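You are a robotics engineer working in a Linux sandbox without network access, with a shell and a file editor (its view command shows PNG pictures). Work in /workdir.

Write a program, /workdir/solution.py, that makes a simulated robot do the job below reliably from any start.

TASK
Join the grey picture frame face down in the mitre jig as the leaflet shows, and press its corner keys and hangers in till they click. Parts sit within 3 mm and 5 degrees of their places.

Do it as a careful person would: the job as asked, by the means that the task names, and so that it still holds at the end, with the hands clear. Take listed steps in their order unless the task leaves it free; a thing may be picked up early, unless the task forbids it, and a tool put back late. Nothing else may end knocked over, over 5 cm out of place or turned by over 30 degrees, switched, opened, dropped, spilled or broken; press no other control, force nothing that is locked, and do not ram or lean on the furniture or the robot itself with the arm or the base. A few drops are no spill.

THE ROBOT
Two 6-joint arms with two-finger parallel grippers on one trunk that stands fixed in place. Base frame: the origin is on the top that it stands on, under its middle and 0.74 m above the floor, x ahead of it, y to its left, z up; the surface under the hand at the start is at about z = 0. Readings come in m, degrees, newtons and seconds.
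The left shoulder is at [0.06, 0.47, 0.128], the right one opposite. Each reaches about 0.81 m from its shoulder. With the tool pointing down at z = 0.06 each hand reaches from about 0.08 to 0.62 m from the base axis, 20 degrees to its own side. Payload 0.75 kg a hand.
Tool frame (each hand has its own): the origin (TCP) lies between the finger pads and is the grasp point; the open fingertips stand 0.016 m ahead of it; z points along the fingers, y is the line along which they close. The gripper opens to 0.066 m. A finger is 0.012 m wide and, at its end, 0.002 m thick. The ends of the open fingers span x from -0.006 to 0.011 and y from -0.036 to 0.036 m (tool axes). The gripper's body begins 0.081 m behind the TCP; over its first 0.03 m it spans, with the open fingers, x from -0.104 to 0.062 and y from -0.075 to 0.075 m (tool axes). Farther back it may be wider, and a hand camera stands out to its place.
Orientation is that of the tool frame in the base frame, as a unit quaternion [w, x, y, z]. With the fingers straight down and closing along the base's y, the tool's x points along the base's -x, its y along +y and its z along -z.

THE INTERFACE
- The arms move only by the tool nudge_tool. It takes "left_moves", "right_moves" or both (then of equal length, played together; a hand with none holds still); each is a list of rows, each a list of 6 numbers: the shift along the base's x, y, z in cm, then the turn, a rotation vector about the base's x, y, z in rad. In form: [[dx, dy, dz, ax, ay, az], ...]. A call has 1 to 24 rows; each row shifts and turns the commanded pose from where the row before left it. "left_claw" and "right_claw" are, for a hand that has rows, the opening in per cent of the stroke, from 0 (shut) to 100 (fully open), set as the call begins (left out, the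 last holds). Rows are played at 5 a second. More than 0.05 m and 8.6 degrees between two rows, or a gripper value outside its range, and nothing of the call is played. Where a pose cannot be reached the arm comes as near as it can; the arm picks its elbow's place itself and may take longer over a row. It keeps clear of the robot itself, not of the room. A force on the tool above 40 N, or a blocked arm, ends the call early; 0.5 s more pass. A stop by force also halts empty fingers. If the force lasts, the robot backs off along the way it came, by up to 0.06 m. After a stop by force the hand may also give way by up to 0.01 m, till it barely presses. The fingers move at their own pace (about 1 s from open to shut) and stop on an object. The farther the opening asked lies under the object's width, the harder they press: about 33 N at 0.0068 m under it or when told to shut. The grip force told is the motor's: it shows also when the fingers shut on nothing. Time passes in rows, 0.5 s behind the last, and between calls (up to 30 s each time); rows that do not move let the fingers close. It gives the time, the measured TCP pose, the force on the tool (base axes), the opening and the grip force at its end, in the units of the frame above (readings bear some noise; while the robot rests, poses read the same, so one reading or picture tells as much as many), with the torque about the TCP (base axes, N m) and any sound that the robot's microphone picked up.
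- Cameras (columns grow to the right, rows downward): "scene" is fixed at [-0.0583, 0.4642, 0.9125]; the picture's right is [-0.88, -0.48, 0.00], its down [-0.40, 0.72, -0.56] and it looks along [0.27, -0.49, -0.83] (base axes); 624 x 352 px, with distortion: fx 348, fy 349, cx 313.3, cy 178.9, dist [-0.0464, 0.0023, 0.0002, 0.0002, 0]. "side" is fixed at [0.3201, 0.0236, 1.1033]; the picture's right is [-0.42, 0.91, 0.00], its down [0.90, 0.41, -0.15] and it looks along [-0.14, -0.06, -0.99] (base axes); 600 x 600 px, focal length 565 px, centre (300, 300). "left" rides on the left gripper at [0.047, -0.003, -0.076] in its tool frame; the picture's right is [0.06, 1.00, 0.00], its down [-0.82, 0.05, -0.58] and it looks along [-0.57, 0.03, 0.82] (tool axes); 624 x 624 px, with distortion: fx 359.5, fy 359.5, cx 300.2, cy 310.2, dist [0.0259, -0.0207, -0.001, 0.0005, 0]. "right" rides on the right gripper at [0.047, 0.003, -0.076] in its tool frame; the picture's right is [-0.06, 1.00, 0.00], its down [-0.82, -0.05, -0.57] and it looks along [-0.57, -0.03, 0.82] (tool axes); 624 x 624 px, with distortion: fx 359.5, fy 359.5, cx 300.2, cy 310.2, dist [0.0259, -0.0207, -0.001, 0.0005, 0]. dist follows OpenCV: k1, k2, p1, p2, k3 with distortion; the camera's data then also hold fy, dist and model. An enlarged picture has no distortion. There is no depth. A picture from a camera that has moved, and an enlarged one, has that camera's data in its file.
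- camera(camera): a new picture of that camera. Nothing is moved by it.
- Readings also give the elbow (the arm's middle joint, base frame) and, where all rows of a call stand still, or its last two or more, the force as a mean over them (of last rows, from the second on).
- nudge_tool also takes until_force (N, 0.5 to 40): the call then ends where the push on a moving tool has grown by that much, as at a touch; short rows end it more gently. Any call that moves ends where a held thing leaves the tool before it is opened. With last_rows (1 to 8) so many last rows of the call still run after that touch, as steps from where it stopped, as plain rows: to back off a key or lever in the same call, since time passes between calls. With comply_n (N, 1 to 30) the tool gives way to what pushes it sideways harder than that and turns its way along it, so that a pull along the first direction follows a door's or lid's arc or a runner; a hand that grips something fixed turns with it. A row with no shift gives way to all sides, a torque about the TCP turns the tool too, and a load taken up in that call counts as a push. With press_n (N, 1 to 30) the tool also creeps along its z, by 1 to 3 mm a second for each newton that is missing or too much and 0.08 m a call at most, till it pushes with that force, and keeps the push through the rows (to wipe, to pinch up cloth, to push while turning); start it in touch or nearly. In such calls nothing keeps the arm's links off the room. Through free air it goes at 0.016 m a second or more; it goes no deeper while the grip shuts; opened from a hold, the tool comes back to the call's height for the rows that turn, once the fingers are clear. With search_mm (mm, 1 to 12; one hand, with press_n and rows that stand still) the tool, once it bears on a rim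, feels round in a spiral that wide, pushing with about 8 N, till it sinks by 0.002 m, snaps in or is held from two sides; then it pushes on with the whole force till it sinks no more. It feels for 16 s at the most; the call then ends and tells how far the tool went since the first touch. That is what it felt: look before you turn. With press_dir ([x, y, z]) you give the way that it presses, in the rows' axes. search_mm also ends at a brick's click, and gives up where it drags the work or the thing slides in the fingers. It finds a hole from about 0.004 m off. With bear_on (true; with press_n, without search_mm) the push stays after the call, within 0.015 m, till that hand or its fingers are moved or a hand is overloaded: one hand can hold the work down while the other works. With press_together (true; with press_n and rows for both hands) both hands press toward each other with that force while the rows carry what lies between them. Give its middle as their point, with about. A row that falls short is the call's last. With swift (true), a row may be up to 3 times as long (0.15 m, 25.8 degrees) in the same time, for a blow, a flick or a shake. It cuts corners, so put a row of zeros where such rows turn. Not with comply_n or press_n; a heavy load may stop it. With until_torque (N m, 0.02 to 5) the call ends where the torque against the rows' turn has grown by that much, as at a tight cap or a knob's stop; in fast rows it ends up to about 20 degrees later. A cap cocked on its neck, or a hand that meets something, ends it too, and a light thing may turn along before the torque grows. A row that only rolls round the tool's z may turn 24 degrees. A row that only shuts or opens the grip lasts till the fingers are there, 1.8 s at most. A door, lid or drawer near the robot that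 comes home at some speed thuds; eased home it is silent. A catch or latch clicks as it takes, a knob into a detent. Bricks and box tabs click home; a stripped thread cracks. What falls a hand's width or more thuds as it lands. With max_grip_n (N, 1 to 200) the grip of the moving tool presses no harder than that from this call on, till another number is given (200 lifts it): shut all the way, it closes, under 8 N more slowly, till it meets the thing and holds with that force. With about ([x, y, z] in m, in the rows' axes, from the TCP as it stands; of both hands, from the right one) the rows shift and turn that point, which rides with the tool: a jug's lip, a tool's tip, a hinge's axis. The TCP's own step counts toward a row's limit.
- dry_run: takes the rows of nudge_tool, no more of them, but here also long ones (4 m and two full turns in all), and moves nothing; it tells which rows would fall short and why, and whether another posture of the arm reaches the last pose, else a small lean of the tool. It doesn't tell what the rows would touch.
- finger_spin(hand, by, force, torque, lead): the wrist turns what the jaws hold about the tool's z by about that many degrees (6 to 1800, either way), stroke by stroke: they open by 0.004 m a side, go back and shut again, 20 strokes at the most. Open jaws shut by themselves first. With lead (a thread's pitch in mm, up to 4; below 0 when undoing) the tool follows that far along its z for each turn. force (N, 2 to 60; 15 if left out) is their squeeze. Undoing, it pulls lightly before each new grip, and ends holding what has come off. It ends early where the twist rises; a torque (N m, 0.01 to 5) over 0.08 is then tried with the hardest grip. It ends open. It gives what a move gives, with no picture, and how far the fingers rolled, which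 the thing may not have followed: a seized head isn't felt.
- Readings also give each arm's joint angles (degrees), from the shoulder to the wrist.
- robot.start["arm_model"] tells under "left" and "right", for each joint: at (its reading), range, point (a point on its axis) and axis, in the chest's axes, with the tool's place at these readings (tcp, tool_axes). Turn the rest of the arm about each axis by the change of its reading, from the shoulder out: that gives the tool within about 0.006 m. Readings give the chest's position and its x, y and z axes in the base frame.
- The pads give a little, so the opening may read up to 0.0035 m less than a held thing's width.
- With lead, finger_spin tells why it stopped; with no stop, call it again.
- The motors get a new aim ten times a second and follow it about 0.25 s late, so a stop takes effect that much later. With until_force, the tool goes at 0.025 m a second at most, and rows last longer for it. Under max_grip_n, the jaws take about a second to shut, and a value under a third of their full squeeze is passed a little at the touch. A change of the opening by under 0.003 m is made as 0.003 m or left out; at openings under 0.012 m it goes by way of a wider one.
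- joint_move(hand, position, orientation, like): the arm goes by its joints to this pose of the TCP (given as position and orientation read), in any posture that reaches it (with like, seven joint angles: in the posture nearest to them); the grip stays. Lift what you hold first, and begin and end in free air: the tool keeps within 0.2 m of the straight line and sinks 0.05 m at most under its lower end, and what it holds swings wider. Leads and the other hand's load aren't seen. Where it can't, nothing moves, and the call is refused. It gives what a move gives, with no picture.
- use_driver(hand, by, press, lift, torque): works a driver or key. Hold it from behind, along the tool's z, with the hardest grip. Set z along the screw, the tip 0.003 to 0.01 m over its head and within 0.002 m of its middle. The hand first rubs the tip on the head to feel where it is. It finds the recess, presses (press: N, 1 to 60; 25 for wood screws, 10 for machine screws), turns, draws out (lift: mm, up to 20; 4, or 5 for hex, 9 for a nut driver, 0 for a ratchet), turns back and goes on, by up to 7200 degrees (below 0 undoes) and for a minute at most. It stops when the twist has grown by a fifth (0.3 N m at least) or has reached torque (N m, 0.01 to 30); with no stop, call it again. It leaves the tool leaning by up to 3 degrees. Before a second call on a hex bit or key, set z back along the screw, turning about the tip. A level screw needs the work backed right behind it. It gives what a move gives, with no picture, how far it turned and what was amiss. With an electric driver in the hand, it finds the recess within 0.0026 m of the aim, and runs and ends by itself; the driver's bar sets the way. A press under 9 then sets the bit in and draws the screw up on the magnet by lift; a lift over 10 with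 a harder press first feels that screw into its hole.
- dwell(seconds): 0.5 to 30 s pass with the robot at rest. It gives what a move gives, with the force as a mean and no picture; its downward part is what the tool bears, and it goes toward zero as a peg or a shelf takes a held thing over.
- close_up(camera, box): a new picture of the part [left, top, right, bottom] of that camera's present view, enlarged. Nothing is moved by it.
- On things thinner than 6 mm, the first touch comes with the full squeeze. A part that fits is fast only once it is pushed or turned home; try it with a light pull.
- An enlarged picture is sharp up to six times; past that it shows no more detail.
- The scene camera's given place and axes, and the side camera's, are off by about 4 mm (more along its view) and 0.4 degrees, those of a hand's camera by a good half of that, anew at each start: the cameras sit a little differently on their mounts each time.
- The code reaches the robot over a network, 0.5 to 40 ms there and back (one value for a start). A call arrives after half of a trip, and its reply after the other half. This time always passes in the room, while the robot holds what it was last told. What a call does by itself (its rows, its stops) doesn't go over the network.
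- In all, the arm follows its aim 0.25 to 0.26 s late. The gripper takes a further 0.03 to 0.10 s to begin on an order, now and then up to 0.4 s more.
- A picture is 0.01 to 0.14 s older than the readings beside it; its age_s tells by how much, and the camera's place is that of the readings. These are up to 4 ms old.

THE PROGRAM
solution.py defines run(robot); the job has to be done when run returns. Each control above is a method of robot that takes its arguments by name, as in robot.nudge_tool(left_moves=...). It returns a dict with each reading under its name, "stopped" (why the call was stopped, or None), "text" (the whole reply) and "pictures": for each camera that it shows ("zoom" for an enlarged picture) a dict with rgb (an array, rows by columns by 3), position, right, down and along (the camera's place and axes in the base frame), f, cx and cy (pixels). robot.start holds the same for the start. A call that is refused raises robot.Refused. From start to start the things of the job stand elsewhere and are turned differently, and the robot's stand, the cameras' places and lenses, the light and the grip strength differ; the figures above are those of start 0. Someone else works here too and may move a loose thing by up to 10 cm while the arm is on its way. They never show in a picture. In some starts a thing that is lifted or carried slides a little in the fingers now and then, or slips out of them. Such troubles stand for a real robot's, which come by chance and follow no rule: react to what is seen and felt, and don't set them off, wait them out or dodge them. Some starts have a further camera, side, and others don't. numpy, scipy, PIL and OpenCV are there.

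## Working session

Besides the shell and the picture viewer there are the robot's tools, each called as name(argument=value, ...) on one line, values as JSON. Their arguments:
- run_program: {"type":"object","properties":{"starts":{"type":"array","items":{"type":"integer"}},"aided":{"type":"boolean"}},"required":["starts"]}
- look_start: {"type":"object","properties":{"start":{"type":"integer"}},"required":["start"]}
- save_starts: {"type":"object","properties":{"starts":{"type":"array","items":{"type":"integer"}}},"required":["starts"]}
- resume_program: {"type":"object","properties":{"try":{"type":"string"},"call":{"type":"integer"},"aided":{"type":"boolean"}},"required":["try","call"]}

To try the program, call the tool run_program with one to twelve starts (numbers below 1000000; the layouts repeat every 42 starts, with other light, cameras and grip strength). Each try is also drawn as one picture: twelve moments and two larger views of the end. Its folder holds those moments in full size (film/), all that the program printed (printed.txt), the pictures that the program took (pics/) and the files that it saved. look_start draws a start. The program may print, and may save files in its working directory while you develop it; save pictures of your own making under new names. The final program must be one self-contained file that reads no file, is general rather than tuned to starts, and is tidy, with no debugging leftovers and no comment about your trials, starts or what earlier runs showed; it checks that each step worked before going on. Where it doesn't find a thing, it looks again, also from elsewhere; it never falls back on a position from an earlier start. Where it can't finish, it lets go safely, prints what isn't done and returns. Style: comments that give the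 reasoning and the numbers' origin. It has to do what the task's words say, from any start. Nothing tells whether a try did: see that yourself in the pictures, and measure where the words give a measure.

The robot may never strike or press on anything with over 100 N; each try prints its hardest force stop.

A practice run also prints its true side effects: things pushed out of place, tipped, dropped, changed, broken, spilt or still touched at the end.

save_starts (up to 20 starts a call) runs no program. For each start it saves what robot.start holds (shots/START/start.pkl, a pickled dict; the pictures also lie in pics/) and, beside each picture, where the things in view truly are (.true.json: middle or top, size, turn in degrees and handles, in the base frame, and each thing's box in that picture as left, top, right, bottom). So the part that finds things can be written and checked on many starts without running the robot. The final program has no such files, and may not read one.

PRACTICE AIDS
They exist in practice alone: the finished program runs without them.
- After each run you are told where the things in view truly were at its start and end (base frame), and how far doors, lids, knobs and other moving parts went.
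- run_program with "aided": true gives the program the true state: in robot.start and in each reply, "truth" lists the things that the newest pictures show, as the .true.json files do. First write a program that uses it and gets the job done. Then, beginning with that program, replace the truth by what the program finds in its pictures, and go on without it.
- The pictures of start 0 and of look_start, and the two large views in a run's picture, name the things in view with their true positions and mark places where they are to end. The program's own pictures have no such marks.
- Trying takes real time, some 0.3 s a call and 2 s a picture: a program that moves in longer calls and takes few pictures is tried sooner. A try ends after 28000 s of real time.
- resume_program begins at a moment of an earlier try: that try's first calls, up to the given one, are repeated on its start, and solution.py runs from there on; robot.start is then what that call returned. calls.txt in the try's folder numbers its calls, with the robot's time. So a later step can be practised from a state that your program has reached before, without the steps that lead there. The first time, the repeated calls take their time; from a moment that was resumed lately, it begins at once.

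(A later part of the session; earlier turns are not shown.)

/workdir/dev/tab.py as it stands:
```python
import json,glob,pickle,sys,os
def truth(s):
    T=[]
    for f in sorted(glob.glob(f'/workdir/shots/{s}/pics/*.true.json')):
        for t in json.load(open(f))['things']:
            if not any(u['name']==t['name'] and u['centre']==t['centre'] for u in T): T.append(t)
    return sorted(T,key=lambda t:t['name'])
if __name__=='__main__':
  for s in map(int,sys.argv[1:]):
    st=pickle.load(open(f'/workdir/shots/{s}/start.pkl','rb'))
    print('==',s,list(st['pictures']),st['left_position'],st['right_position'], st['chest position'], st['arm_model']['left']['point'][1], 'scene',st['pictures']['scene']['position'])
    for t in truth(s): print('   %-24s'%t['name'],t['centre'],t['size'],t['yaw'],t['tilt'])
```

View /workdir/dev/m.png

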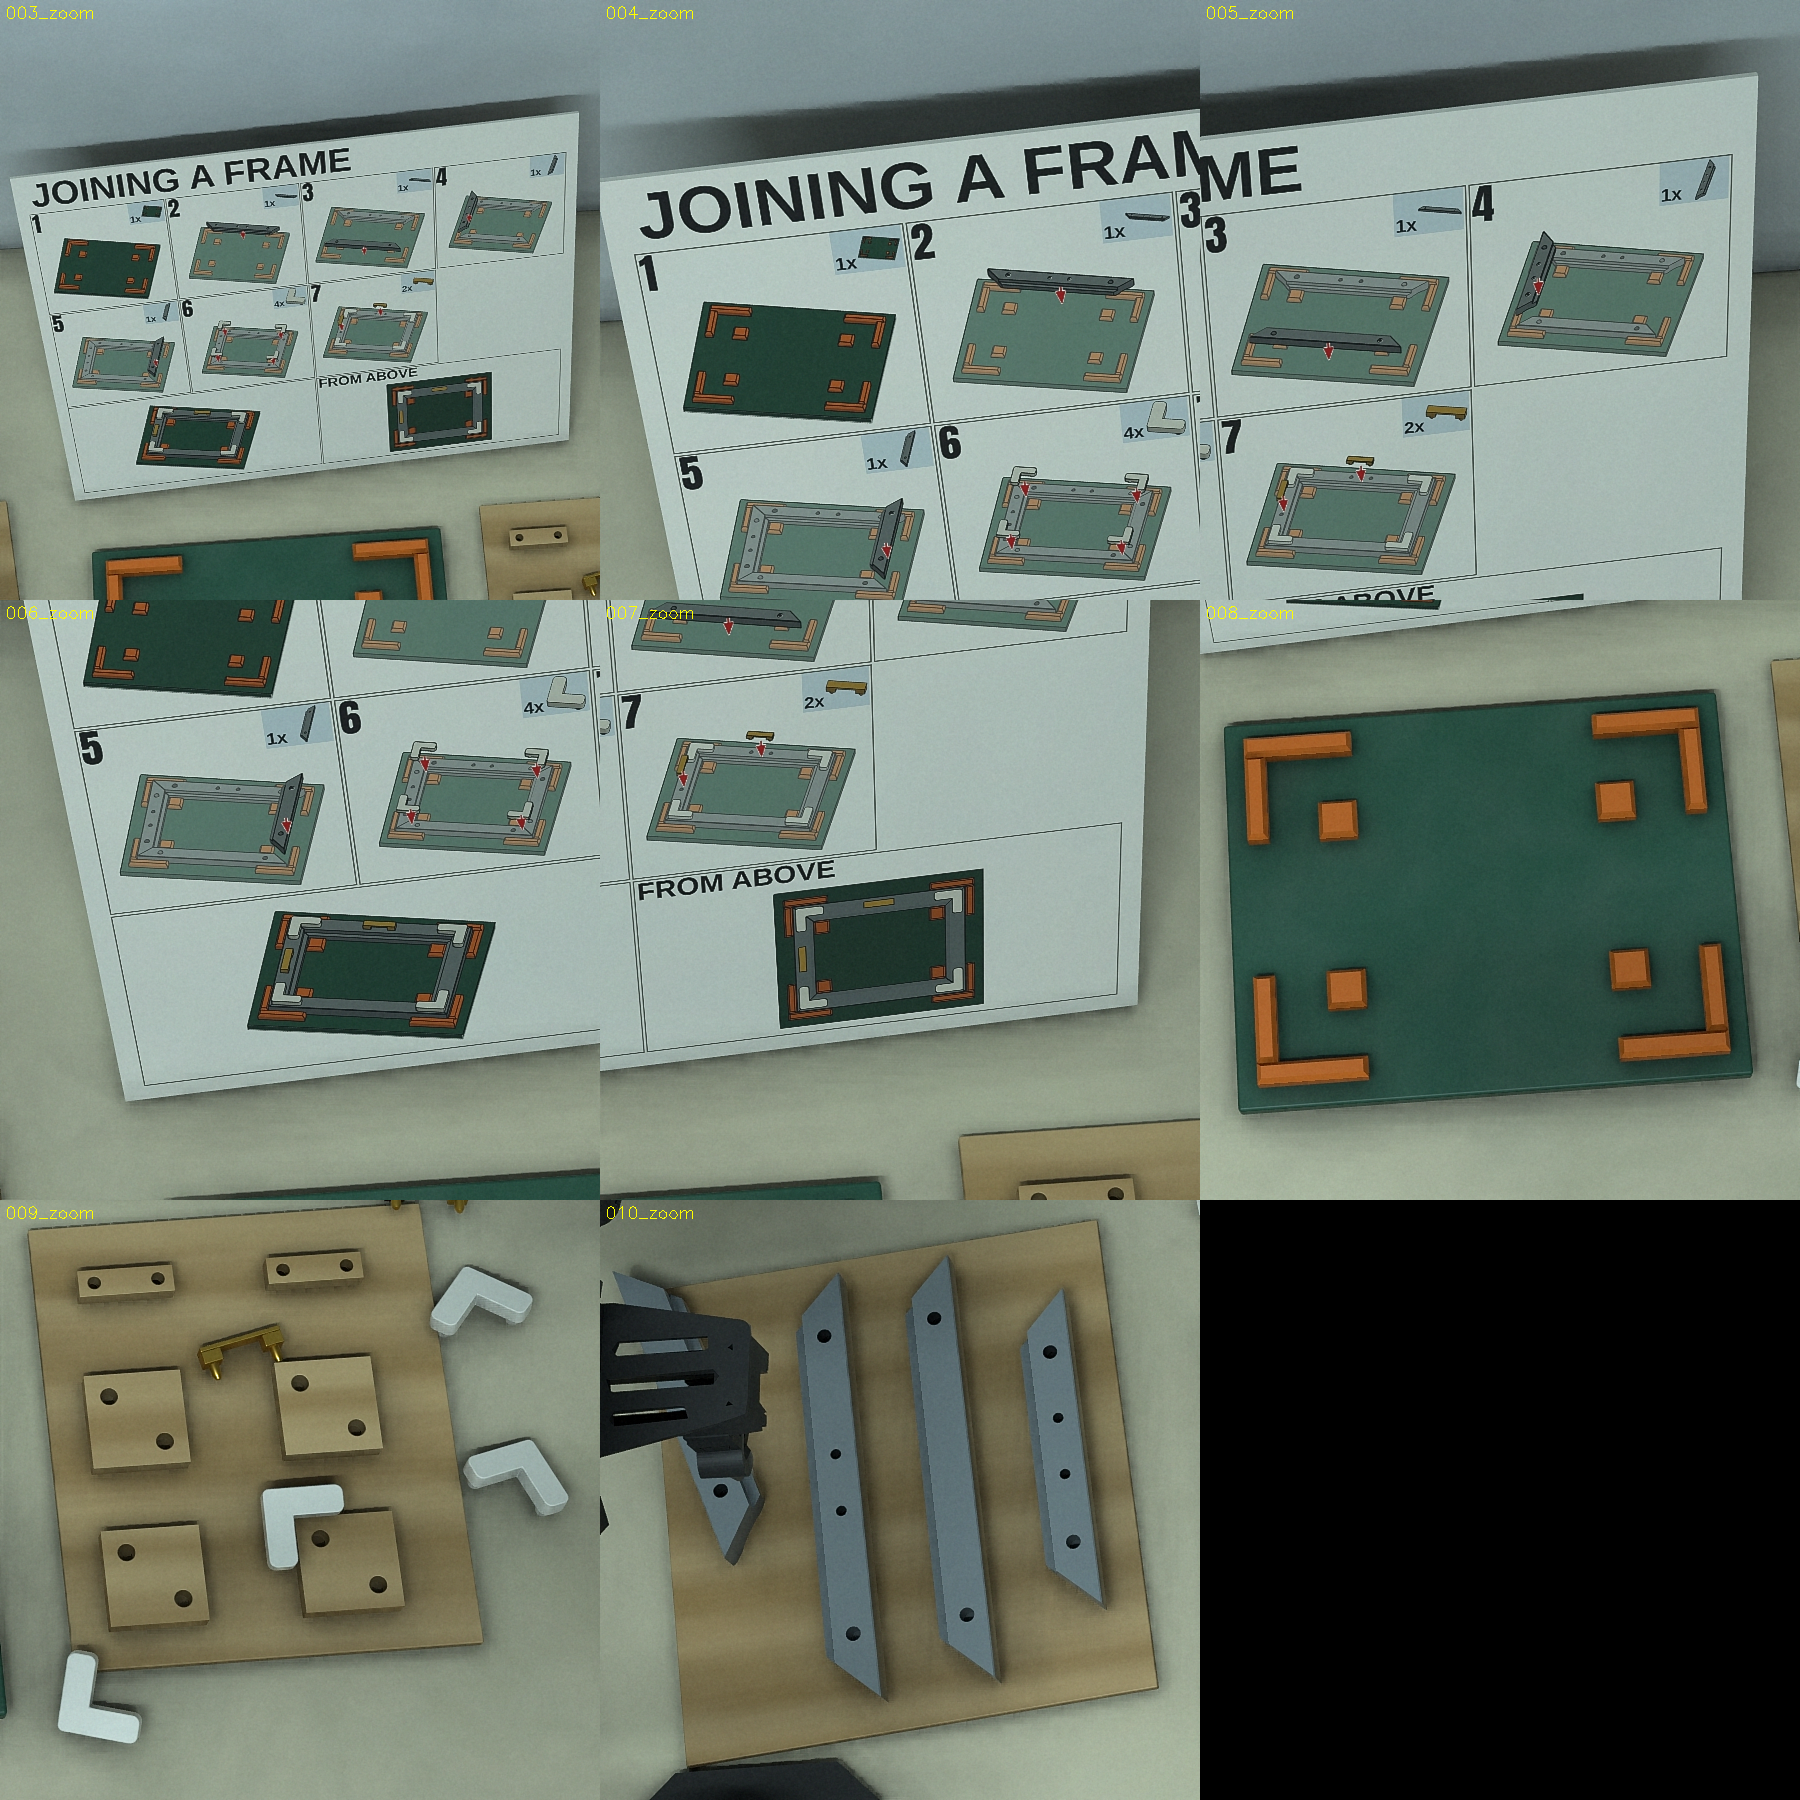

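```bash
cd /workdir; python3 - <<'E'
import pickle,sys,numpy as np
sys.path.insert(0,'dev')
from tab import truth
for s in range(42):
    T=truth(s)
    f=lambda n:' '.join('(%d,%d,%d|%d/%d)'%(*[round(1000*c) for c in t['centre']],t['yaw'],t['tilt']) for t in T if n in t['name'] and 'board' not in t['name'])
    print(s,'K',f('corner key'),'H',f('hanger'))
for s in range(42):
    T=truth(s)
    f=lambda n:' '.join('(%d,%d,%d|%d/%d)'%(*[round(1000*c) for c in t['centre']],t['yaw'],t['tilt']) for t in T if n in t['name'] and 'board' not in t['name'])
    print(s,'M',f('moulding'))
print(set((t['name'],tuple(t['size'])) for s in range(60) for t in truth(s)))
E
```

```text
0 K (242,-395,15|167/19) (445,-232,9|-101/19) (300,-234,17|79/0) (407,-399,12|143/18) H (109,-221,5|-110/90) (324,-394,11|27/90)
1 K (270,-334,9|106/19) (181,-123,12|-108/28) (255,-227,17|180/5) (360,-331,9|140/19) H (349,-210,11|103/90) (427,-314,7|83/106)
2 K (221,-328,9|179/19) (235,-243,17|-86/0) (308,-143,17|-86/0) (387,-269,18|130/0) H (423,-128,9|-16/81) (376,-197,11|18/90)
3 K (202,-342,17|157/0) (252,-448,15|-130/13) (317,-293,17|24/0) (432,-291,9|-161/19) H (353,-425,11|-104/90) (410,-360,11|-71/90)
4 K (182,-267,9|40/19) (425,-341,15|104/32) (331,-245,17|-93/0) (216,-394,12|80/28) H (357,-410,9|151/67) (314,-398,9|-68/70)
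5 K (286,-465,9|-142/7) (370,-476,12|-61/28) (212,-413,17|174/0) (439,-382,9|-9/7) H (405,-262,11|-57/90) (248,-351,11|-171/90)
6 K (450,-237,9|46/19) (403,-420,12|-46/28) (238,-303,16|-82/22) (393,-310,15|-115/19) H (323,-204,9|-25/67) (254,-410,9|-47/81)
7 K (182,-271,9|117/20) (429,-467,9|-113/19) (306,-307,17|-92/0) (430,-311,9|-88/7) H (379,-313,18|-92/0) (421,-406,9|-11/87)
8 K (443,-397,12|61/28) (298,-325,16|112/12) (337,-256,17|-96/0) (288,-432,9|-33/19) H (221,-379,11|-1/90) (395,-325,11|1/90)
9 K (269,-256,15|-50/11) (221,-412,12|-60/16) (365,-219,16|-111/34) (317,-347,17|-90/0) H (258,-305,11|-176/90) (415,-299,11|92/90)
10 K (218,-289,15|64/20) (290,-420,9|-158/7) (215,-198,12|-99/28) (318,-347,17|-90/0) H (393,-421,9|113/86) (379,-274,11|-60/90)
11 K (238,-252,17|-90/0) (279,-401,15|-114/19) (386,-355,16|-108/6) (411,-429,9|-9/19) H (334,-218,11|154/90) (428,-272,9|60/90)
12 K (251,-293,16|3/21) (341,-320,17|-5/0) (385,-244,17|115/0) (253,-452,9|-108/19) H (439,-311,9|76/180) (408,-364,11|-94/90)
13 K (198,-220,12|-51/28) (347,-418,12|-101/16) (400,-280,17|-52/0) (285,-220,12|162/28) H (288,-314,11|-9/90) (438,-400,9|82/180)
14 K (176,-330,9|93/7) (311,-326,15|46/19) (424,-370,12|-82/16) (267,-465,9|-140/7) H (423,-308,11|-88/90) (243,-341,11|-37/90)
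15 K (172,-310,9|37/19) (238,-397,17|-90/0) (391,-447,15|-146/5) (238,-477,9|14/19) H (290,-347,11|-155/90) (317,-470,9|62/95)
16 K (187,-262,9|136/7) (272,-358,17|93/0) (338,-307,15|79/19) (336,-405,15|68/19) H (239,-222,11|151/102) (383,-376,18|-96/0)
17 K (234,-201,12|179/28) (309,-416,12|-26/28) (317,-252,17|-90/0) (221,-424,11|8/26) H (434,-324,9|142/97) (266,-289,11|1/90)
18 K (447,-311,9|-86/19) (257,-223,17|-70/12) (369,-436,9|108/19) (322,-210,12|77/16) H (304,-290,11|161/90) (242,-294,11|165/90)
19 K (210,-287,17|146/0) (269,-406,15|-110/4) (317,-262,17|-89/0) (345,-356,17|6/0) H (359,-207,5|9/90) (407,-325,11|101/90)
20 K (240,-276,18|12/30) (238,-347,17|-90/0) (416,-361,15|92/26) (441,-257,9|122/19) H (344,-409,9|41/80) (275,-463,5|-12/90)
21 K (224,-415,12|167/16) (334,-431,9|168/19) (302,-286,16|-176/5) (445,-333,12|-131/27) H (284,-205,9|69/74) (356,-279,11|-93/90)
22 K (243,-424,12|107/28) (197,-228,12|179/15) (318,-252,17|-90/0) (410,-306,15|171/23) H (392,-217,11|-27/90) (422,-424,9|103/89)
23 K (178,-285,12|23/28) (261,-300,15|167/19) (353,-383,15|106/19) (441,-334,9|-174/19) H (408,-422,5|44/90) (286,-385,11|165/90)
24 K (295,-216,12|9/16) (236,-405,15|-112/19) (365,-410,12|-142/16) (425,-239,9|-48/7) H (423,-407,5|34/90) (311,-298,11|-35/90)
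25 K (251,-374,15|42/19) (347,-429,9|179/19) (333,-251,17|-91/0) (227,-281,16|178/5) H (390,-336,11|-97/90) (405,-408,11|139/90)
26 K (431,-368,12|-82/16) (291,-431,9|155/19) (344,-210,12|-168/28) (172,-246,9|44/19) H (420,-238,11|-33/90) (396,-328,11|140/90)
27 K (238,-252,17|-90/0) (339,-297,15|-177/11) (295,-423,9|-102/7) (246,-415,12|-174/16) H (337,-213,11|-36/90) (360,-358,11|-107/90)
28 K (251,-405,15|-161/8) (173,-266,9|131/7) (304,-219,12|-92/28) (349,-402,15|-100/19) H (404,-422,9|92/89) (426,-235,9|-153/76)
29 K (331,-422,12|126/28) (219,-274,12|-138/22) (327,-309,16|13/5) (408,-276,17|31/0) H (411,-219,11|26/90) (439,-400,9|-18/87)
30 K (327,-421,12|-40/28) (249,-389,15|71/20) (314,-250,17|-86/0) (432,-286,9|-30/7) H (282,-324,11|-98/90) (181,-266,9|36/84)
31 K (429,-408,9|-147/7) (184,-282,9|-26/19) (269,-370,17|-128/0) (361,-405,9|-141/7) H (404,-303,11|148/90) (262,-301,11|-179/90)
32 K (426,-226,12|172/28) (434,-299,9|-27/7) (318,-152,17|-90/0) (251,-206,16|-93/21) H (413,-144,11|81/90) (228,-321,9|47/97)
33 K (265,-250,17|11/6) (297,-412,12|-155/16) (332,-294,15|79/19) (349,-418,12|-97/16) H (397,-283,11|23/90) (435,-210,5|-84/90)
34 K (436,-106,12|-95/28) (291,-128,16|164/5) (299,-196,15|-75/19) (429,-178,12|-177/24) H (286,-293,9|-49/75) (438,-285,9|168/90)
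35 K (428,-229,12|-53/16) (187,-250,12|169/16) (266,-307,15|177/19) (283,-405,12|-83/16) H (194,-197,9|-173/180) (440,-374,9|102/180)
36 K (362,-410,12|-169/16) (265,-309,15|-1/9) (296,-212,12|4/16) (376,-347,15|134/14) H (255,-393,11|-19/90) (355,-270,11|56/90)
37 K (242,-306,16|-11/22) (265,-372,15|-44/8) (344,-215,12|161/28) (399,-314,15|82/19) H (316,-313,11|-25/90) (380,-369,18|-93/0)
38 K (195,-199,12|-175/28) (382,-277,15|10/19) (264,-206,12|5/16) (248,-410,12|-162/16) H (213,-292,11|142/90) (432,-390,10|52/101)
39 K (182,-171,9|168/7) (439,-220,9|-79/7) (254,-294,15|-178/19) (353,-239,16|-31/7) H (317,-114,11|-3/90) (398,-115,11|-166/90)
40 K (252,-330,9|-82/19) (238,-247,17|-90/0) (275,-198,15|88/19) (405,-321,12|-78/16) H (311,-95,5|-2/90) (213,-185,11|-46/90)
41 K (363,-320,15|120/19) (221,-257,15|142/11) (361,-219,15|-162/28) (423,-414,9|-87/7) H (317,-393,11|-72/90) (362,-412,9|53/90)
0 M (302,306,16|-4/0) (293,186,16|-4/0) (298,246,16|-4/0) (306,365,16|-4/0)
1 M (309,427,16|6/0) (321,307,16|6/0) (315,367,16|6/0) (361,503,16|-159/0)
2 M (320,405,16|0/0) (371,262,16|-4/0) (320,345,16|0/0) (330,500,16|151/6)
3 M (289,270,16|11/0) (366,140,16|6/0) (411,206,16|-172/0) (344,361,16|16/0)
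4 M (289,287,16|0/0) (289,167,16|0/0) (289,227,16|0/0) (264,414,10|0/0)
5 M (324,270,16|1/0) (289,133,16|-5/0) (251,190,16|178/0) (322,330,16|1/0)
6 M (312,322,16|-7/0) (297,203,16|-7/0) (305,263,16|-7/0) (324,408,16|-3/0)
7 M (315,237,16|0/0) (315,117,16|0/0) (315,177,16|0/0) (283,324,16|17/0)
8 M (300,317,16|-6/0) (232,190,16|-10/0) (293,257,16|-6/0) (280,398,16|-174/0)
9 M (301,314,16|0/0) (286,162,16|178/0) (300,254,16|0/0) (282,382,16|8/0)
10 M (297,326,16|-10/0) (276,208,16|-10/0) (286,267,16|-10/0) (391,388,16|9/0)
11 M (294,312,16|8/0) (310,193,16|8/0) (302,252,16|8/0) (327,384,16|1/0)
12 M (290,319,16|-4/0) (282,199,16|-4/0) (286,259,16|-4/0) (294,379,16|-4/0)
13 M (316,353,16|-8/0) (300,234,16|-8/0) (308,293,16|-8/0) (377,402,16|166/0)
14 M (307,267,16|-15/0) (276,151,16|-15/0) (291,209,16|-15/0) (340,363,15|-4/12)
15 M (287,274,16|8/0) (303,155,16|8/0) (295,215,16|8/0) (278,334,16|8/0)
16 M (321,343,16|-1/0) (318,223,16|-1/0) (230,276,16|-179/0) (323,403,16|-1/0)
17 M (304,332,16|-9/0) (285,214,16|-9/0) (357,249,16|170/0) (339,392,16|164/0)
18 M (297,310,16|-10/0) (276,192,16|-10/0) (286,251,16|-10/0) (282,395,16|169/0)
19 M (307,319,16|-8/0) (291,200,16|-8/0) (299,260,16|-8/0) (391,385,16|-15/0)
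20 M (280,305,16|2/0) (284,185,16|2/0) (282,245,16|2/0) (278,365,16|2/0)
21 M (288,289,16|1/0) (316,162,16|0/0) (289,229,16|1/0) (424,399,13|-47/16)
22 M (314,292,16|1/0) (316,172,16|1/0) (363,226,16|-1/0) (278,399,15|-131/4)
23 M (293,296,16|-3/0) (287,176,16|-3/0) (290,236,16|-3/0) (312,388,16|-145/0)
24 M (313,321,16|-4/0) (320,197,16|0/0) (309,262,16|-4/0) (276,385,16|-5/0)
25 M (309,321,16|-9/0) (290,203,16|-9/0) (299,262,16|-9/0) (318,380,16|-9/0)
26 M (314,307,16|-1/0) (312,187,16|-1/0) (313,247,16|-1/0) (290,397,16|22/0)
27 M (288,303,16|-6/0) (275,184,16|-6/0) (281,244,16|-6/0) (349,388,16|-177/0)
28 M (316,294,16|-1/0) (314,174,16|-1/0) (315,234,16|-1/0) (270,401,15|136/4)
29 M (286,301,16|1/0) (288,181,16|1/0) (287,241,16|1/0) (307,410,15|40/6)
30 M (288,311,16|-5/0) (277,192,16|-5/0) (283,251,16|-5/0) (358,386,16|13/0)
31 M (298,296,16|2/0) (301,176,16|2/0) (300,236,16|2/0) (325,388,16|-18/0)
32 M (312,404,16|-2/0) (308,284,16|-2/0) (310,344,16|-2/0) (252,497,16|-177/0)
33 M (296,303,16|7/0) (310,184,16|7/0) (303,243,16|7/0) (307,411,15|29/8)
34 M (298,394,16|-3/0) (292,274,16|-3/0) (295,334,16|-3/0) (322,501,14|-177/10)
35 M (305,309,16|3/0) (312,189,16|3/0) (309,249,16|3/0) (302,369,16|3/0)
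36 M (213,295,16|3/0) (326,184,16|1/0) (325,244,16|1/0) (350,364,16|167/0)
37 M (302,317,16|-12/0) (277,200,16|-12/0) (289,259,16|-12/0) (383,392,16|-173/0)
38 M (298,302,16|6/0) (310,183,16|6/0) (304,243,16|6/0) (291,362,16|6/0)
39 M (310,415,16|-7/0) (295,296,16|-7/0) (303,356,16|-7/0) (387,489,16|-7/0)
40 M (311,412,16|-1/0) (308,292,16|-1/0) (309,352,16|-1/0) (372,494,16|156/0)
41 M (310,296,16|-4/0) (302,177,16|-4/0) (306,237,16|-4/0) (259,404,15|-163/7)
{('joining leaflet', (0.42, 0.193, 0.265)), ('bridge hanger', (0.042, 0.01, 0.017)), ('drilled short moulding', (0.18, 0.028, 0.02)), ('fittings board', (0.2, 0.23, 0.017)), ('corner key', (0.039, 0.039, 0.018)), ('lantern plinth', (0.14, 0.14, 0.024)), ('mitre jig', (0.29, 0.23, 0.027)), ('moulding board', (0.25, 0.27, 0.006)), ('plain long moulding', (0.24, 0.028, 0.02)), ('drilled long moulding', (0.24, 0.028, 0.02)), ('plain short moulding', (0.18, 0.028, 0.02))}
```

```bash
cd /workdir; python3 - <<'E'
import pickle,sys,numpy as np,cv2
sys.path.insert(0,'dev')
from tab import truth
ims=[]
for s in range(42):
    st=pickle.load(open(f'/workdir/shots/{s}/start.pkl','rb'))
    t=[t for t in truth(s) if t['name']=='joining leaflet'][0]
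    p=st['pictures']['side']
    c=np.array(t['centre']);a=np.radians(t['yaw'])
    ex=np.array([np.cos(a),np.sin(a),0]);ey=np.array([-np.sin(a),np.cos(a),0])
    P=np.array([c+ex*u*0.21+ey*v*0.0965+[0,0,v*0.1325] for u,v in((-1,1),(1,1),(1,-1),(-1,-1))])
    Q=(P-p['position'])@np.array([p['right'],p['down'],p['along']]).T
    uv=Q[:,:2]/Q[:,2:]*p['f']+[p['cx'],p['cy']]
    H=cv2.getPerspectiveTransform(uv.astype('f4'),np.float32([[0,0],[300,0],[300,230],[0,230]]))
    im=cv2.warpPerspective(p['rgb'][:,:,::-1],H,(300,230),flags=cv2.INTER_CUBIC)
    im=np.clip(im*(220/np.percentile(im,90)),0,255).astype('u1');cv2.putText(im,str(s),(250,20),0,0.6,(0,0,255),2);ims.append(im)
cv2.imwrite('dev/m.png',np.vstack([np.hstack(ims[i:i+6]) for i in range(0,42,6)]))
print([s for s in range(60) if 'side' not in pickle.load(open(f'/workdir/shots/{s}/start.pkl','rb'))['pictures']])
for s in range(0,60,4):
    st=pickle.load(open(f'/workdir/shots/{s}/start.pkl','rb'))
    for c in('left','scene','side'):
        p=st['pictures'][c];print(s,c,p['rgb'].shape,p['f'],p['cx'],p['cy'],p.get('dist'),end=' | ')
    print()
E
```

```text
[]
0 left (624, 624, 3) 359.5 300.2 310.2 [ 0.0259 -0.0207 -0.001   0.0005  0.    ] | 0 scene (352, 624, 3) 348.0 313.3 178.9 [-0.0464  0.0023  0.0002  0.0002  0.    ] | 0 side (600, 600, 3) 564.6 300.0 300.0 None | 
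4 left (624, 624, 3) 359.5 300.2 310.2 [ 0.0259 -0.0207 -0.001   0.0005  0.    ] | 4 scene (352, 624, 3) 456.2 313.3 178.9 [-0.0464  0.0023  0.0002  0.0002  0.    ] | 4 side (600, 600, 3) 546.6 300.0 300.0 None | 
8 left (624, 624, 3) 359.5 300.2 310.2 [ 0.0259 -0.0207 -0.001   0.0005  0.    ] | 8 scene (352, 624, 3) 343.6 313.3 178.9 [-0.0464  0.0023  0.0002  0.0002  0.    ] | 8 side (600, 600, 3) 824.2 300.0 300.0 None | 
12 left (624, 624, 3) 359.5 300.2 310.2 [ 0.0259 -0.0207 -0.001   0.0005  0.    ] | 12 scene (352, 624, 3) 456.2 313.3 178.9 [-0.0464  0.0023  0.0002  0.0002  0.    ] | 12 side (600, 600, 3) 544.8 300.0 300.0 None | 
16 left (624, 624, 3) 359.5 300.2 310.2 [ 0.0259 -0.0207 -0.001   0.0005  0.    ] | 16 scene (352, 624, 3) 456.2 313.3 178.9 [-0.0464  0.0023  0.0002  0.0002  0.    ] | 16 side (600, 600, 3) 600.4 300.0 300.0 None | 
20 left (624, 624, 3) 359.5 300.2 310.2 [ 0.0259 -0.0207 -0.001   0.0005  0.    ] | 20 scene (352, 624, 3) 356.5 313.3 178.9 [-0.0464  0.0023  0.0002  0.0002  0.    ] | 20 side (600, 600, 3) 785.8 300.0 300.0 None | 
24 left (624, 624, 3) 359.5 300.2 310.2 [ 0.0259 -0.0207 -0.001   0.0005  0.    ] | 24 scene (352, 624, 3) 435.3 313.3 178.9 [-0.0464  0.0023  0.0002  0.0002  0.    ] | 24 side (600, 600, 3) 743.0 300.0 300.0 None | 
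28 left (624, 624, 3) 359.5 300.2 310.2 [ 0.0259 -0.0207 -0.001   0.0005  0.    ] | 28 scene (352, 624, 3) 456.2 313.3 178.9 [-0.0464  0.0023  0.0002  0.0002  0.    ] | 28 side (600, 600, 3) 794.7 300.0 300.0 None | 
32 left (624, 624, 3) 359.5 300.2 310.2 [ 0.0259 -0.0207 -0.001   0.0005  0.    ] | 32 scene (352, 624, 3) 456.2 313.3 178.9 [-0.0464  0.0023  0.0002  0.0002  0.    ] | 32 side (600, 600, 3) 824.2 300.0 300.0 None | 
36 left (624, 624, 3) 359.5 300.2 310.2 [ 0.0259 -0.0207 -0.001   0.0005  0.    ] | 36 scene (352, 624, 3) 350.2 313.3 178.9 [-0.0464  0.0023  0.0002  0.0002  0.    ] | 36 side (600, 600, 3) 777.1 300.0 300.0 None | 
40 left (624, 624, 3) 359.5 300.2 310.2 [ 0.0259 -0.0207 -0.001   0.0005  0.    ] | 40 scene (352, 624, 3) 433.0 313.3 178.9 [-0.0464  0.0023  0.0002  0.0002  0.    ] | 40 side (600, 600, 3) 824.2 300.0 300.0 None | 
44 left (624, 624, 3) 359.5 300.2 310.2 [ 0.0259 -0.0207 -0.001   0.0005  0.    ] | 44 scene (352, 624, 3) 456.2 313.3 178.9 [-0.0464  0.0023  0.0002  0.0002  0.    ] | 44 side (600, 600, 3) 529.3 300.0 300.0 None | 
48 left (624, 624, 3) 359.5 300.2 310.2 [ 0.0259 -0.0207 -0.001   0.0005  0.    ] | 48 scene (352, 624, 3) 456.2 313.3 178.9 [-0.0464  0.0023  0.0002  0.0002  0.    ] | 48 side (600, 600, 3) 801.7 300.0 300.0 None | 
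52 left (624, 624, 3) 359.5 300.2 310.2 [ 0.0259 -0.0207 -0.001   0.0005  0.    ] | 52 scene (352, 624, 3) 456.2 313.3 178.9 [-0.0464  0.0023  0.0002  0.0002  0.    ] | 52 side (600, 600, 3) 582.6 300.0 300.0 None | 
56 left (624, 624, 3) 359.5 300.2 310.2 [ 0.0259 -0.0207 -0.001   0.0005  0.    ] | 56 scene (352, 624, 3) 456.2 313.3 178.9 [-0.0464  0.0023  0.0002  0.0002  0.    ] | 56 side (600, 600, 3) 592.5 300.0 300.0 None | 
```

View /workdir/dev/m.png

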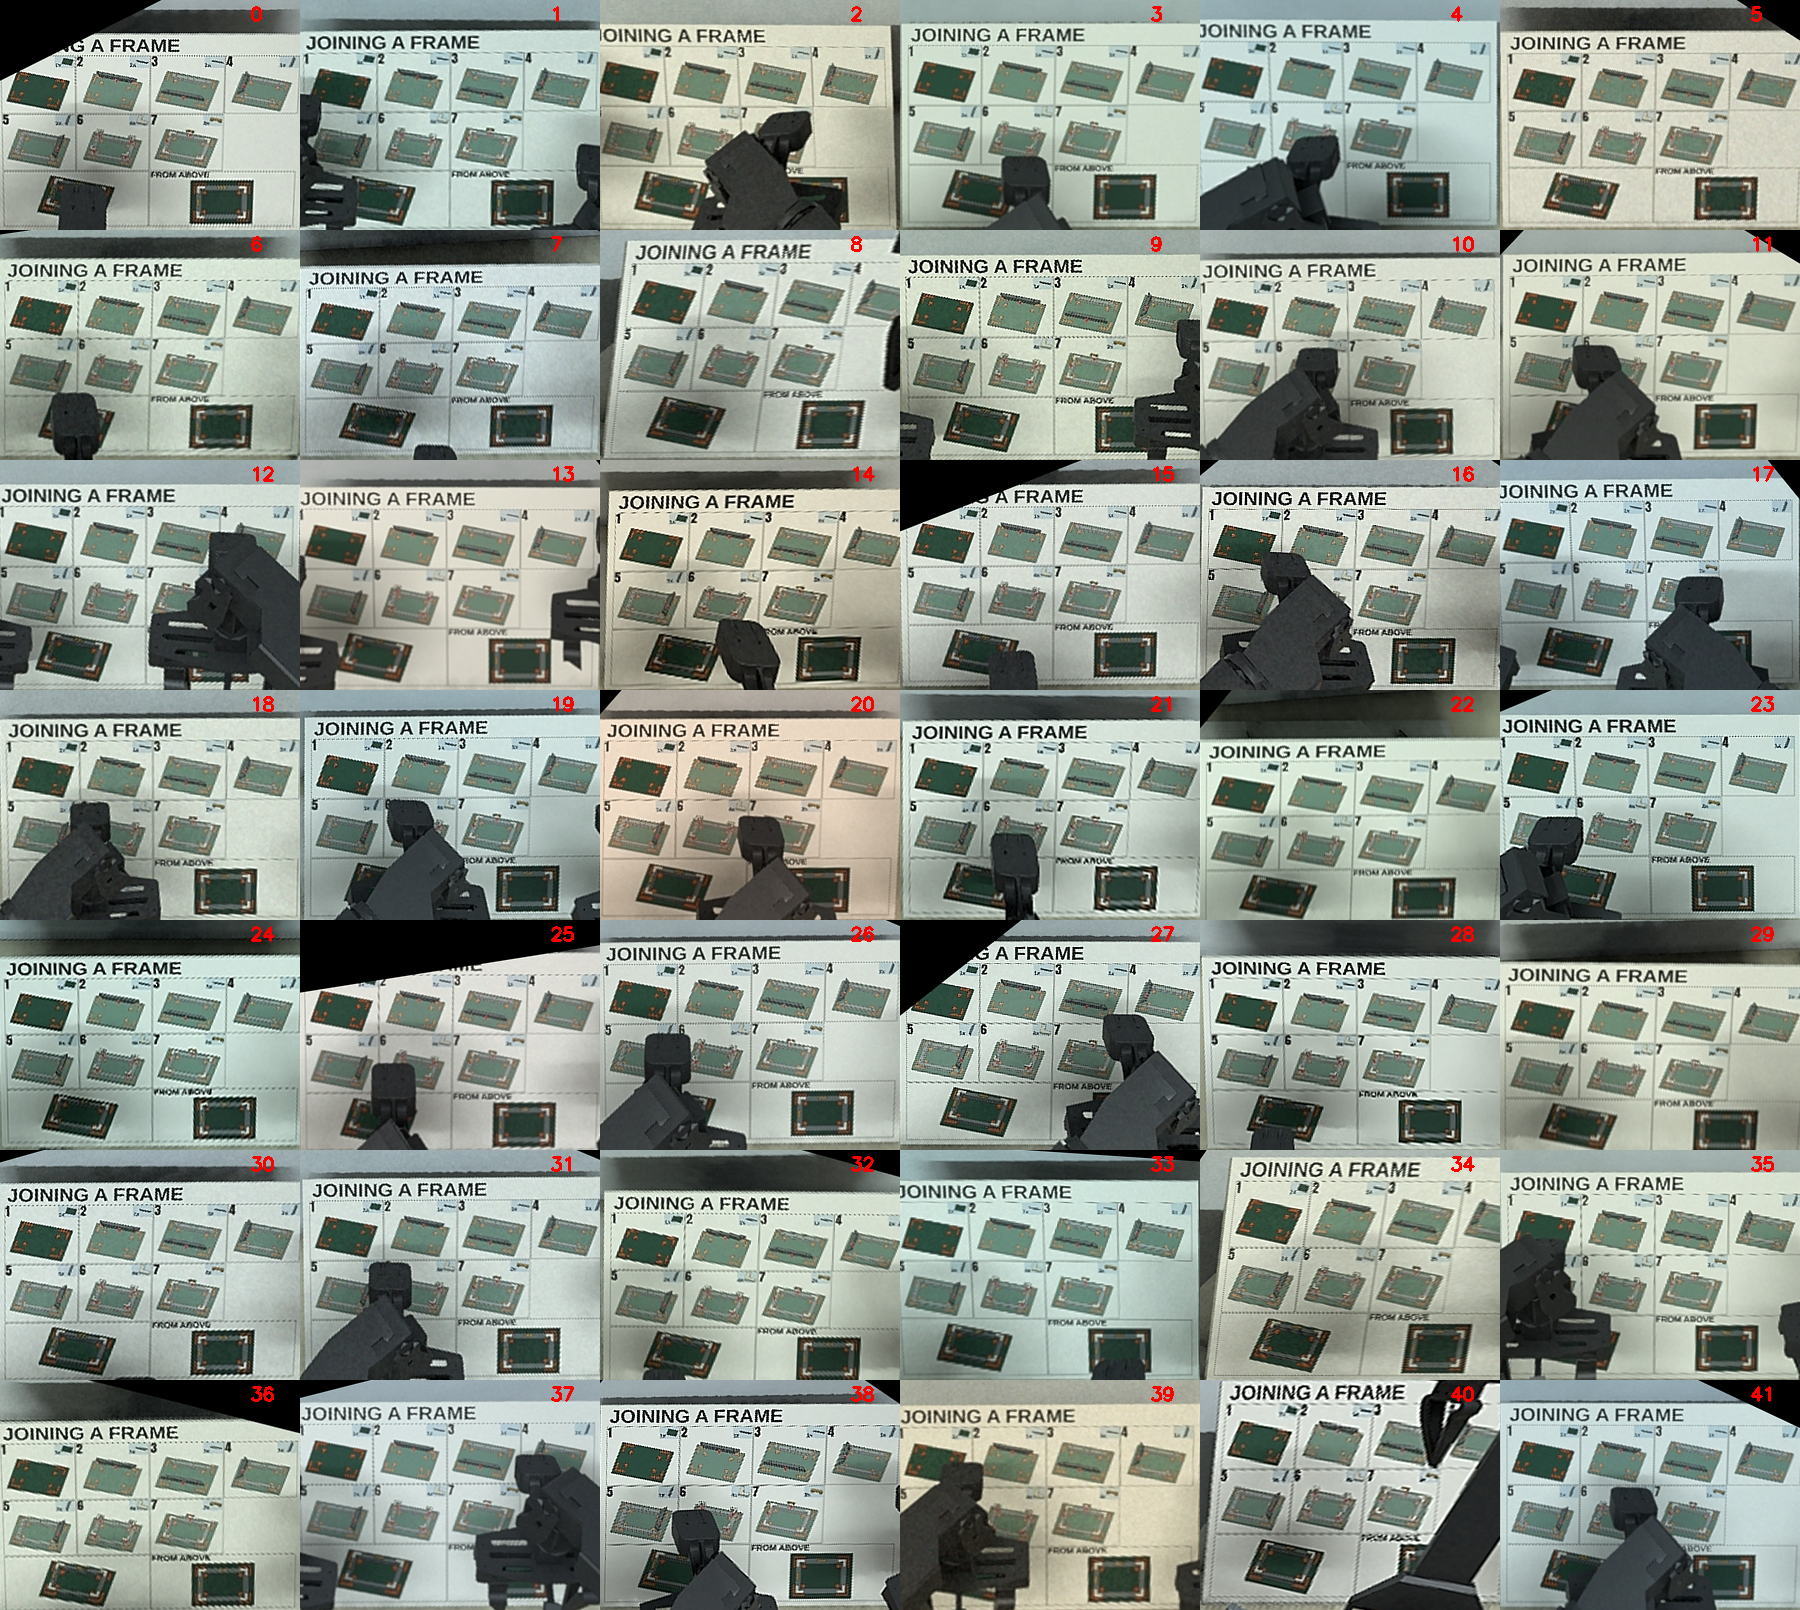

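```bash
cd /workdir; cat > dev/lib0.py <<'E'
import numpy as np, json, pickle
from scipy.spatial.transform import Rotation as Rot
R0=np.diag([-1.,1,-1])
def rv(v): return Rot.from_rotvec(v).as_matrix()
def lg(R): return Rot.from_matrix(R).as_rotvec()
def Rz(d): return rv([0,0,np.radians(d)])
def Ry(d): return rv([0,np.radians(d),0])
def Rx(d): return rv([np.radians(d),0,0])
def q2R(q): return Rot.from_quat([q[1],q[2],q[3],q[0]]).as_matrix()
class Rec:
    def __init__(s,robot):
        s.r=robot; s.n=0; s.last=robot.start; s.f=open('log.jsonl','w'); s.w('start',{},robot.start)
        s.cmd={h:s.pose(h) for h in('left','right')}
    def w(s,name,kw,r):
        d={k:v for k,v in r.items() if k not in('pictures',)}
        s.f.write(json.dumps(dict(n=s.n,name=name,kw=kw,r=d,cmd=getattr(s,'cmd',None)),default=lambda o:o.tolist())+'\n'); s.f.flush()
    def call(s,name,**kw):
        r=getattr(s.r,name)(**kw); s.n+=1; s.w(name,kw,r)
        if 'left_position' in r: s.last=r
        return r
    def pose(s,h): return np.array(s.last[h+'_position']),q2R(s.last[h+'_orientation'])
    def go(s,h,p,R=None,claw=None,step=0.03,hold=2,**kw):
        p0,Rc=s.cmd[h]; R=Rc if R is None else R; p=np.array(p,float)
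        d=p-p0; w=lg(R@Rc.T)
        n=int(max(1,np.ceil(np.linalg.norm(d)/step),np.ceil(np.linalg.norm(w)/0.13)))
        rows=[[*map(float,d/n*100),*map(float,w/n)]]*n+[[0.]*6]*hold
        s.cmd[h]=(p,R)
        while rows:
            a={h+'_moves':rows[:24]}; rows=rows[24:]
            if claw is not None: a[h+'_claw']=claw
            r=s.call('nudge_tool',**a,**kw)
            if r['stopped']: print('STOP',r['stopped']); break
        pm,Rm=s.pose(h)
        print(s.n,h,'cmd',np.round(p*1e3,1),'err',np.round((pm-p)*1e3,1),np.round(np.degrees(lg(Rm@R.T)),2),'F',s.last[h+'_contact_force'],'op',s.last[h+'_opening'],'t',s.last['time_s'])
        return r
    def pic(s,c): return s.call('camera',camera=c)['pictures'][c]
    def zoom(s,c,box): return s.call('close_up',camera=c,box=[int(b) for b in box])['pictures']['zoom']
    def zoom_at(s,c,P,half):
        p=s.r.start['pictures'][c]
        q=np.array([p['right'],p['down'],p['along']])@(np.array(P)-p['position']); u=q[:2]/q[2]*p['f']+[p['cx'],p['cy']]
        return s.zoom(c,[u[0]-half,u[1]-half,u[0]+half,u[1]+half])
E
cat > solution.py <<'E'
import sys; sys.path.insert(0,'/workdir/dev')
from lib0 import *
import time
def run(robot):
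    r=Rec(robot)
    r.go('left',[0.25,0.44,0.27],R0); r.go('right',[0.21,-0.40,0.27],R0)
    J=np.array([0.29,0.07,0.02])
    t=time.time()
    for dx in(-1,1):
        for dy in(-1,1): r.zoom_at('side',J+[dx*.07,dy*.1,0],25); r.zoom_at('scene',J+[dx*.07,dy*.1,0],20)
    print('pic time',(time.time()-t)/8)
    # left over jig
    for p,R in (([0.27,0.07,0.22],Ry(35)@R0),([0.25,0.07,0.16],R0),([0.2,0.12,0.12],R0),([0.30,0.15,0.08],R0),([0.22,0.15,0.07],R0),([0.29,0.15,0.10],Rz(-90)@R0),([0.29,0.05,0.10],Rz(-90)@R0),([0.29,0.05,0.10],Rz(90)@R0),([0.29,0.15,0.10],Rz(0)@R0)):
        r.go('left',p,R); r.pic('left')
    for c in(60,30,10,0,100):
        r.go('left',[0.29,0.15,0.10],claw=c,hold=6); r.pic('left')
    # small moves
    p=np.array([0.29,0.15,0.10])
    for ax in range(3):
        for d in [1]*6+[-1]*10+[1]*4:
            p=p.copy(); p[ax]+=d*1e-3; r.go('left',p,hold=1)
    r.pic('left')
    for p,R in (([0.3,0.38,0.2],Ry(35)@R0),([0.22,0.33,0.07],R0),([0.32,0.33,0.07],R0),([0.40,0.33,0.07],Rz(120)@R0),([0.22,0.33,0.06],Rz(-90)@R0),([0.22,0.30,0.06],Rz(0)@R0),([0.22,0.30,0.06],Rz(90)@R0),([0.25,0.44,0.27],R0)):
        r.go('left',p,R); r.pic('left')
    for p,R in (([0.3,-0.24,0.2],Ry(35)@R0),([0.27,-0.334,0.06],R0),([0.255,-0.227,0.06],R0),([0.349,-0.21,0.06],R0),([0.349,-0.21,0.06],Rz(90)@R0),([0.349,-0.21,0.06],Rz(170)@R0),([0.349,-0.21,0.06],Rz(0)@R0),([0.349,-0.21,0.06],Rz(-90)@R0),([0.27,-0.334,0.06],Rz(-90)@R0),([0.27,-0.334,0.06],Rz(0)@R0),([0.27,-0.334,0.06],Rz(90)@R0),([0.36,-0.331,0.06],Rz(90)@Ry(-25)@R0)):
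        r.go('right',p,R); r.pic('right'); r.zoom('right',[200,100,420,320])
    print('time',time.time()-t)
E
```

```text
(no output)
```

run_program(starts=[1])

```text
start 1: the program ran to its end; ended at 152 s after 153 calls; force stops 0; side effects: none; picture: runs/006_start1/film.png
truly, at the start (base frame, m): plain long moulding middle [0.315, 0.367, 0.016], turned 6.0 degrees; plain short moulding middle [0.361, 0.503, 0.016], turned -159.0 degrees; drilled long moulding middle [0.309, 0.427, 0.016], turned 6.0 degrees; drilled short moulding middle [0.321, 0.307, 0.016], turned 6.0 degrees; corner key middle [0.27, -0.334, 0.009], turned 106.0 degrees; corner key middle [0.181, -0.123, 0.012], turned -108.0 degrees; corner key middle [0.255, -0.227, 0.017], turned 180.0 degrees; corner key middle [0.36, -0.331, 0.009], turned 140.0 degrees; bridge hanger middle [0.349, -0.21, 0.011], turned 103.0 degrees; bridge hanger middle [0.427, -0.314, 0.007], turned 83.0 degrees; fittings board middle [0.31, -0.21, 0.009], turned -90.0 degrees; mitre jig middle [0.29, 0.07, 0.014], turned -90.0 degrees; moulding board middle [0.312, 0.397, 0.003], turned -84.0 degrees; joining leaflet middle [0.563, 0.024, 0.133], turned -87.0 degrees; lantern plinth middle [0.564, -0.382, 0.012], turned -64.0 degrees
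truly, at the end (base frame, m): plain long moulding middle [0.315, 0.367, 0.016], turned 6.0 degrees; plain short moulding middle [0.361, 0.503, 0.016], turned -159.0 degrees; drilled long moulding middle [0.309, 0.427, 0.016], turned 6.0 degrees; drilled short moulding middle [0.321, 0.307, 0.016], turned 6.0 degrees; corner key middle [0.27, -0.334, 0.009], turned 106.0 degrees; corner key middle [0.181, -0.123, 0.012], turned -108.0 degrees; corner key middle [0.255, -0.227, 0.017], turned 180.0 degrees; corner key middle [0.36, -0.331, 0.009], turned 140.0 degrees; bridge hanger middle [0.349, -0.21, 0.011], turned 103.0 degrees; bridge hanger middle [0.427, -0.314, 0.007], turned 83.0 degrees; fittings board middle [0.31, -0.21, 0.009], turned -90.0 degrees; lantern plinth middle [0.564, -0.382, 0.012], turned -64.0 degrees; moulding board middle [0.312, 0.397, 0.003], turned -84.0 degrees; joining leaflet middle [0.563, 0.024, 0.133], turned -87.0 degrees; mitre jig middle [0.29, 0.07, 0.014], turned -90.0 degrees
F [-1.0, 0.1, -1.1] op 0.066 t 97.1
98 left cmd [290. 150.  99.] err [-2.   0.9  0.2] [ 0.11 -0.34  0.23] F [0.7, -1.9, -1.5] op 0.066 t 98.0
99 left cmd [290. 150. 100.] err [-2.2  1.7 -0.7] [ 0.34 -0.23  0.23] F [-2.6, 2.6, -3.4] op 0.066 t 99.0
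101 left cmd [300. 380. 200.] err [-2.5 -1.6  2.3] [-0.37 -0.09  0.72] F [-8.8, 0.6, -5.0] op 0.066 t 101.7
103 left cmd [220. 330.  70.] err [-0.4  2.   4.4] [0.   0.46 0.  ] F [8.6, -4.9, 0.8] op 0.066 t 103.9
105 left cmd [320. 330.  70.] err [-3.9  3.6  5.2] [-0.34 -0.46  0.  ] F [-9.2, 3.9, -2.4] op 0.066 t 105.7
107 left cmd [400. 330.  70.] err [-4.7  2.1  4.5] [ 1.24  0.08 -0.41] F [-11.7, 4.5, -1.7] op 0.066 t 110.0
109 left cmd [220. 330.  60.] err [141.2   3.6   6. ] [  -1.18    3.14 -120.24] F [11.8, -4.4, -0.6] op 0.066 t 111.6
111 left cmd [220. 300.  60.] err [140.7  32.3   6. ] [  3.58  -1.09 150.42] F [9.2, -5.7, -1.9] op 0.066 t 112.4
113 left cmd [220. 300.  60.] err [141.5  34.2   6.1] [ 2.3   1.79 61.14] F [10.4, -5.5, -2.0] op 0.066 t 113.1
115 left cmd [250. 440. 270.] err [142.3  31.9  11.5] [ 0.96  0.   61.44] F [-11.4, -1.8, -8.9] op 0.066 t 116.7
117 right cmd [ 300. -240.  200.] err [ 0.3 -2.4  3.8] [ 0.05 -0.45 -0.62] F [-11.0, -7.3, -4.5] op 0.066 t 119.1
120 right cmd [ 270. -334.   60.] err [-2.6 -0.7  4.3] [0.   0.69 0.  ] F [9.0, 5.6, -1.1] op 0.066 t 121.3
123 right cmd [ 255. -227.   60.] err [-3.1 -3.8  5.9] [ 0.46 -0.23 -0.11] F [-5.8, -8.4, -1.2] op 0.066 t 123.1
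126 right cmd [ 349. -210.   60.] err [-2.4 -3.   4.7] [ 0.34 -0.34 -0.11] F [-9.4, -7.6, -1.7] op 0.066 t 124.9
129 right cmd [ 349. -210.   60.] err [-2.8 -2.   4.3] [ 0.08  1.38 -0.16] F [-9.7, -6.6, -1.2] op 0.066 t 128.5
132 right cmd [ 349. -210.   60.] err [-2.5 -3.2  3.5] [-1.36  1.5  -0.44] F [-1.5, -3.4, 2.9] op 0.066 t 131.7
136 right cmd [ 349. -210.   60.] err [-1.7 -2.1 -2.8] [-0.23  0.57 -0.11] F [7.8, 7.2, -0.6] op 0.066 t 137.8
139 right cmd [ 349. -210.   60.] err [-3.6 -2.7 -1. ] [-1.62  0.32  0.49] F [-4.5, -4.0, -4.1] op 0.066 t 141.4
142 right cmd [ 270. -334.   60.] err [-2.4 -0.9  3.6] [-1.54  0.41 -0.32] F [7.8, 7.3, -2.3] op 0.066 t 143.4
145 right cmd [ 270. -334.   60.] err [-2.7 -1.2  2.8] [ 0.23  0.57 -0.23] F [8.7, 5.7, -0.7] op 0.066 t 147.0
148 right cmd [ 270. -334.   60.] err [-3.7 -2.6  4.5] [ 0.24  1.38 -0.65] F [-2.2, -2.9, -0.4] op 0.066 t 150.6
151 right cmd [ 360. -331.   60.] err [-3.8  0.6  4. ] [0.16 1.3  0.12] F [-10.0, -0.5, -0.3] op 0.066 t 152.4
time 144.1054584980011
```

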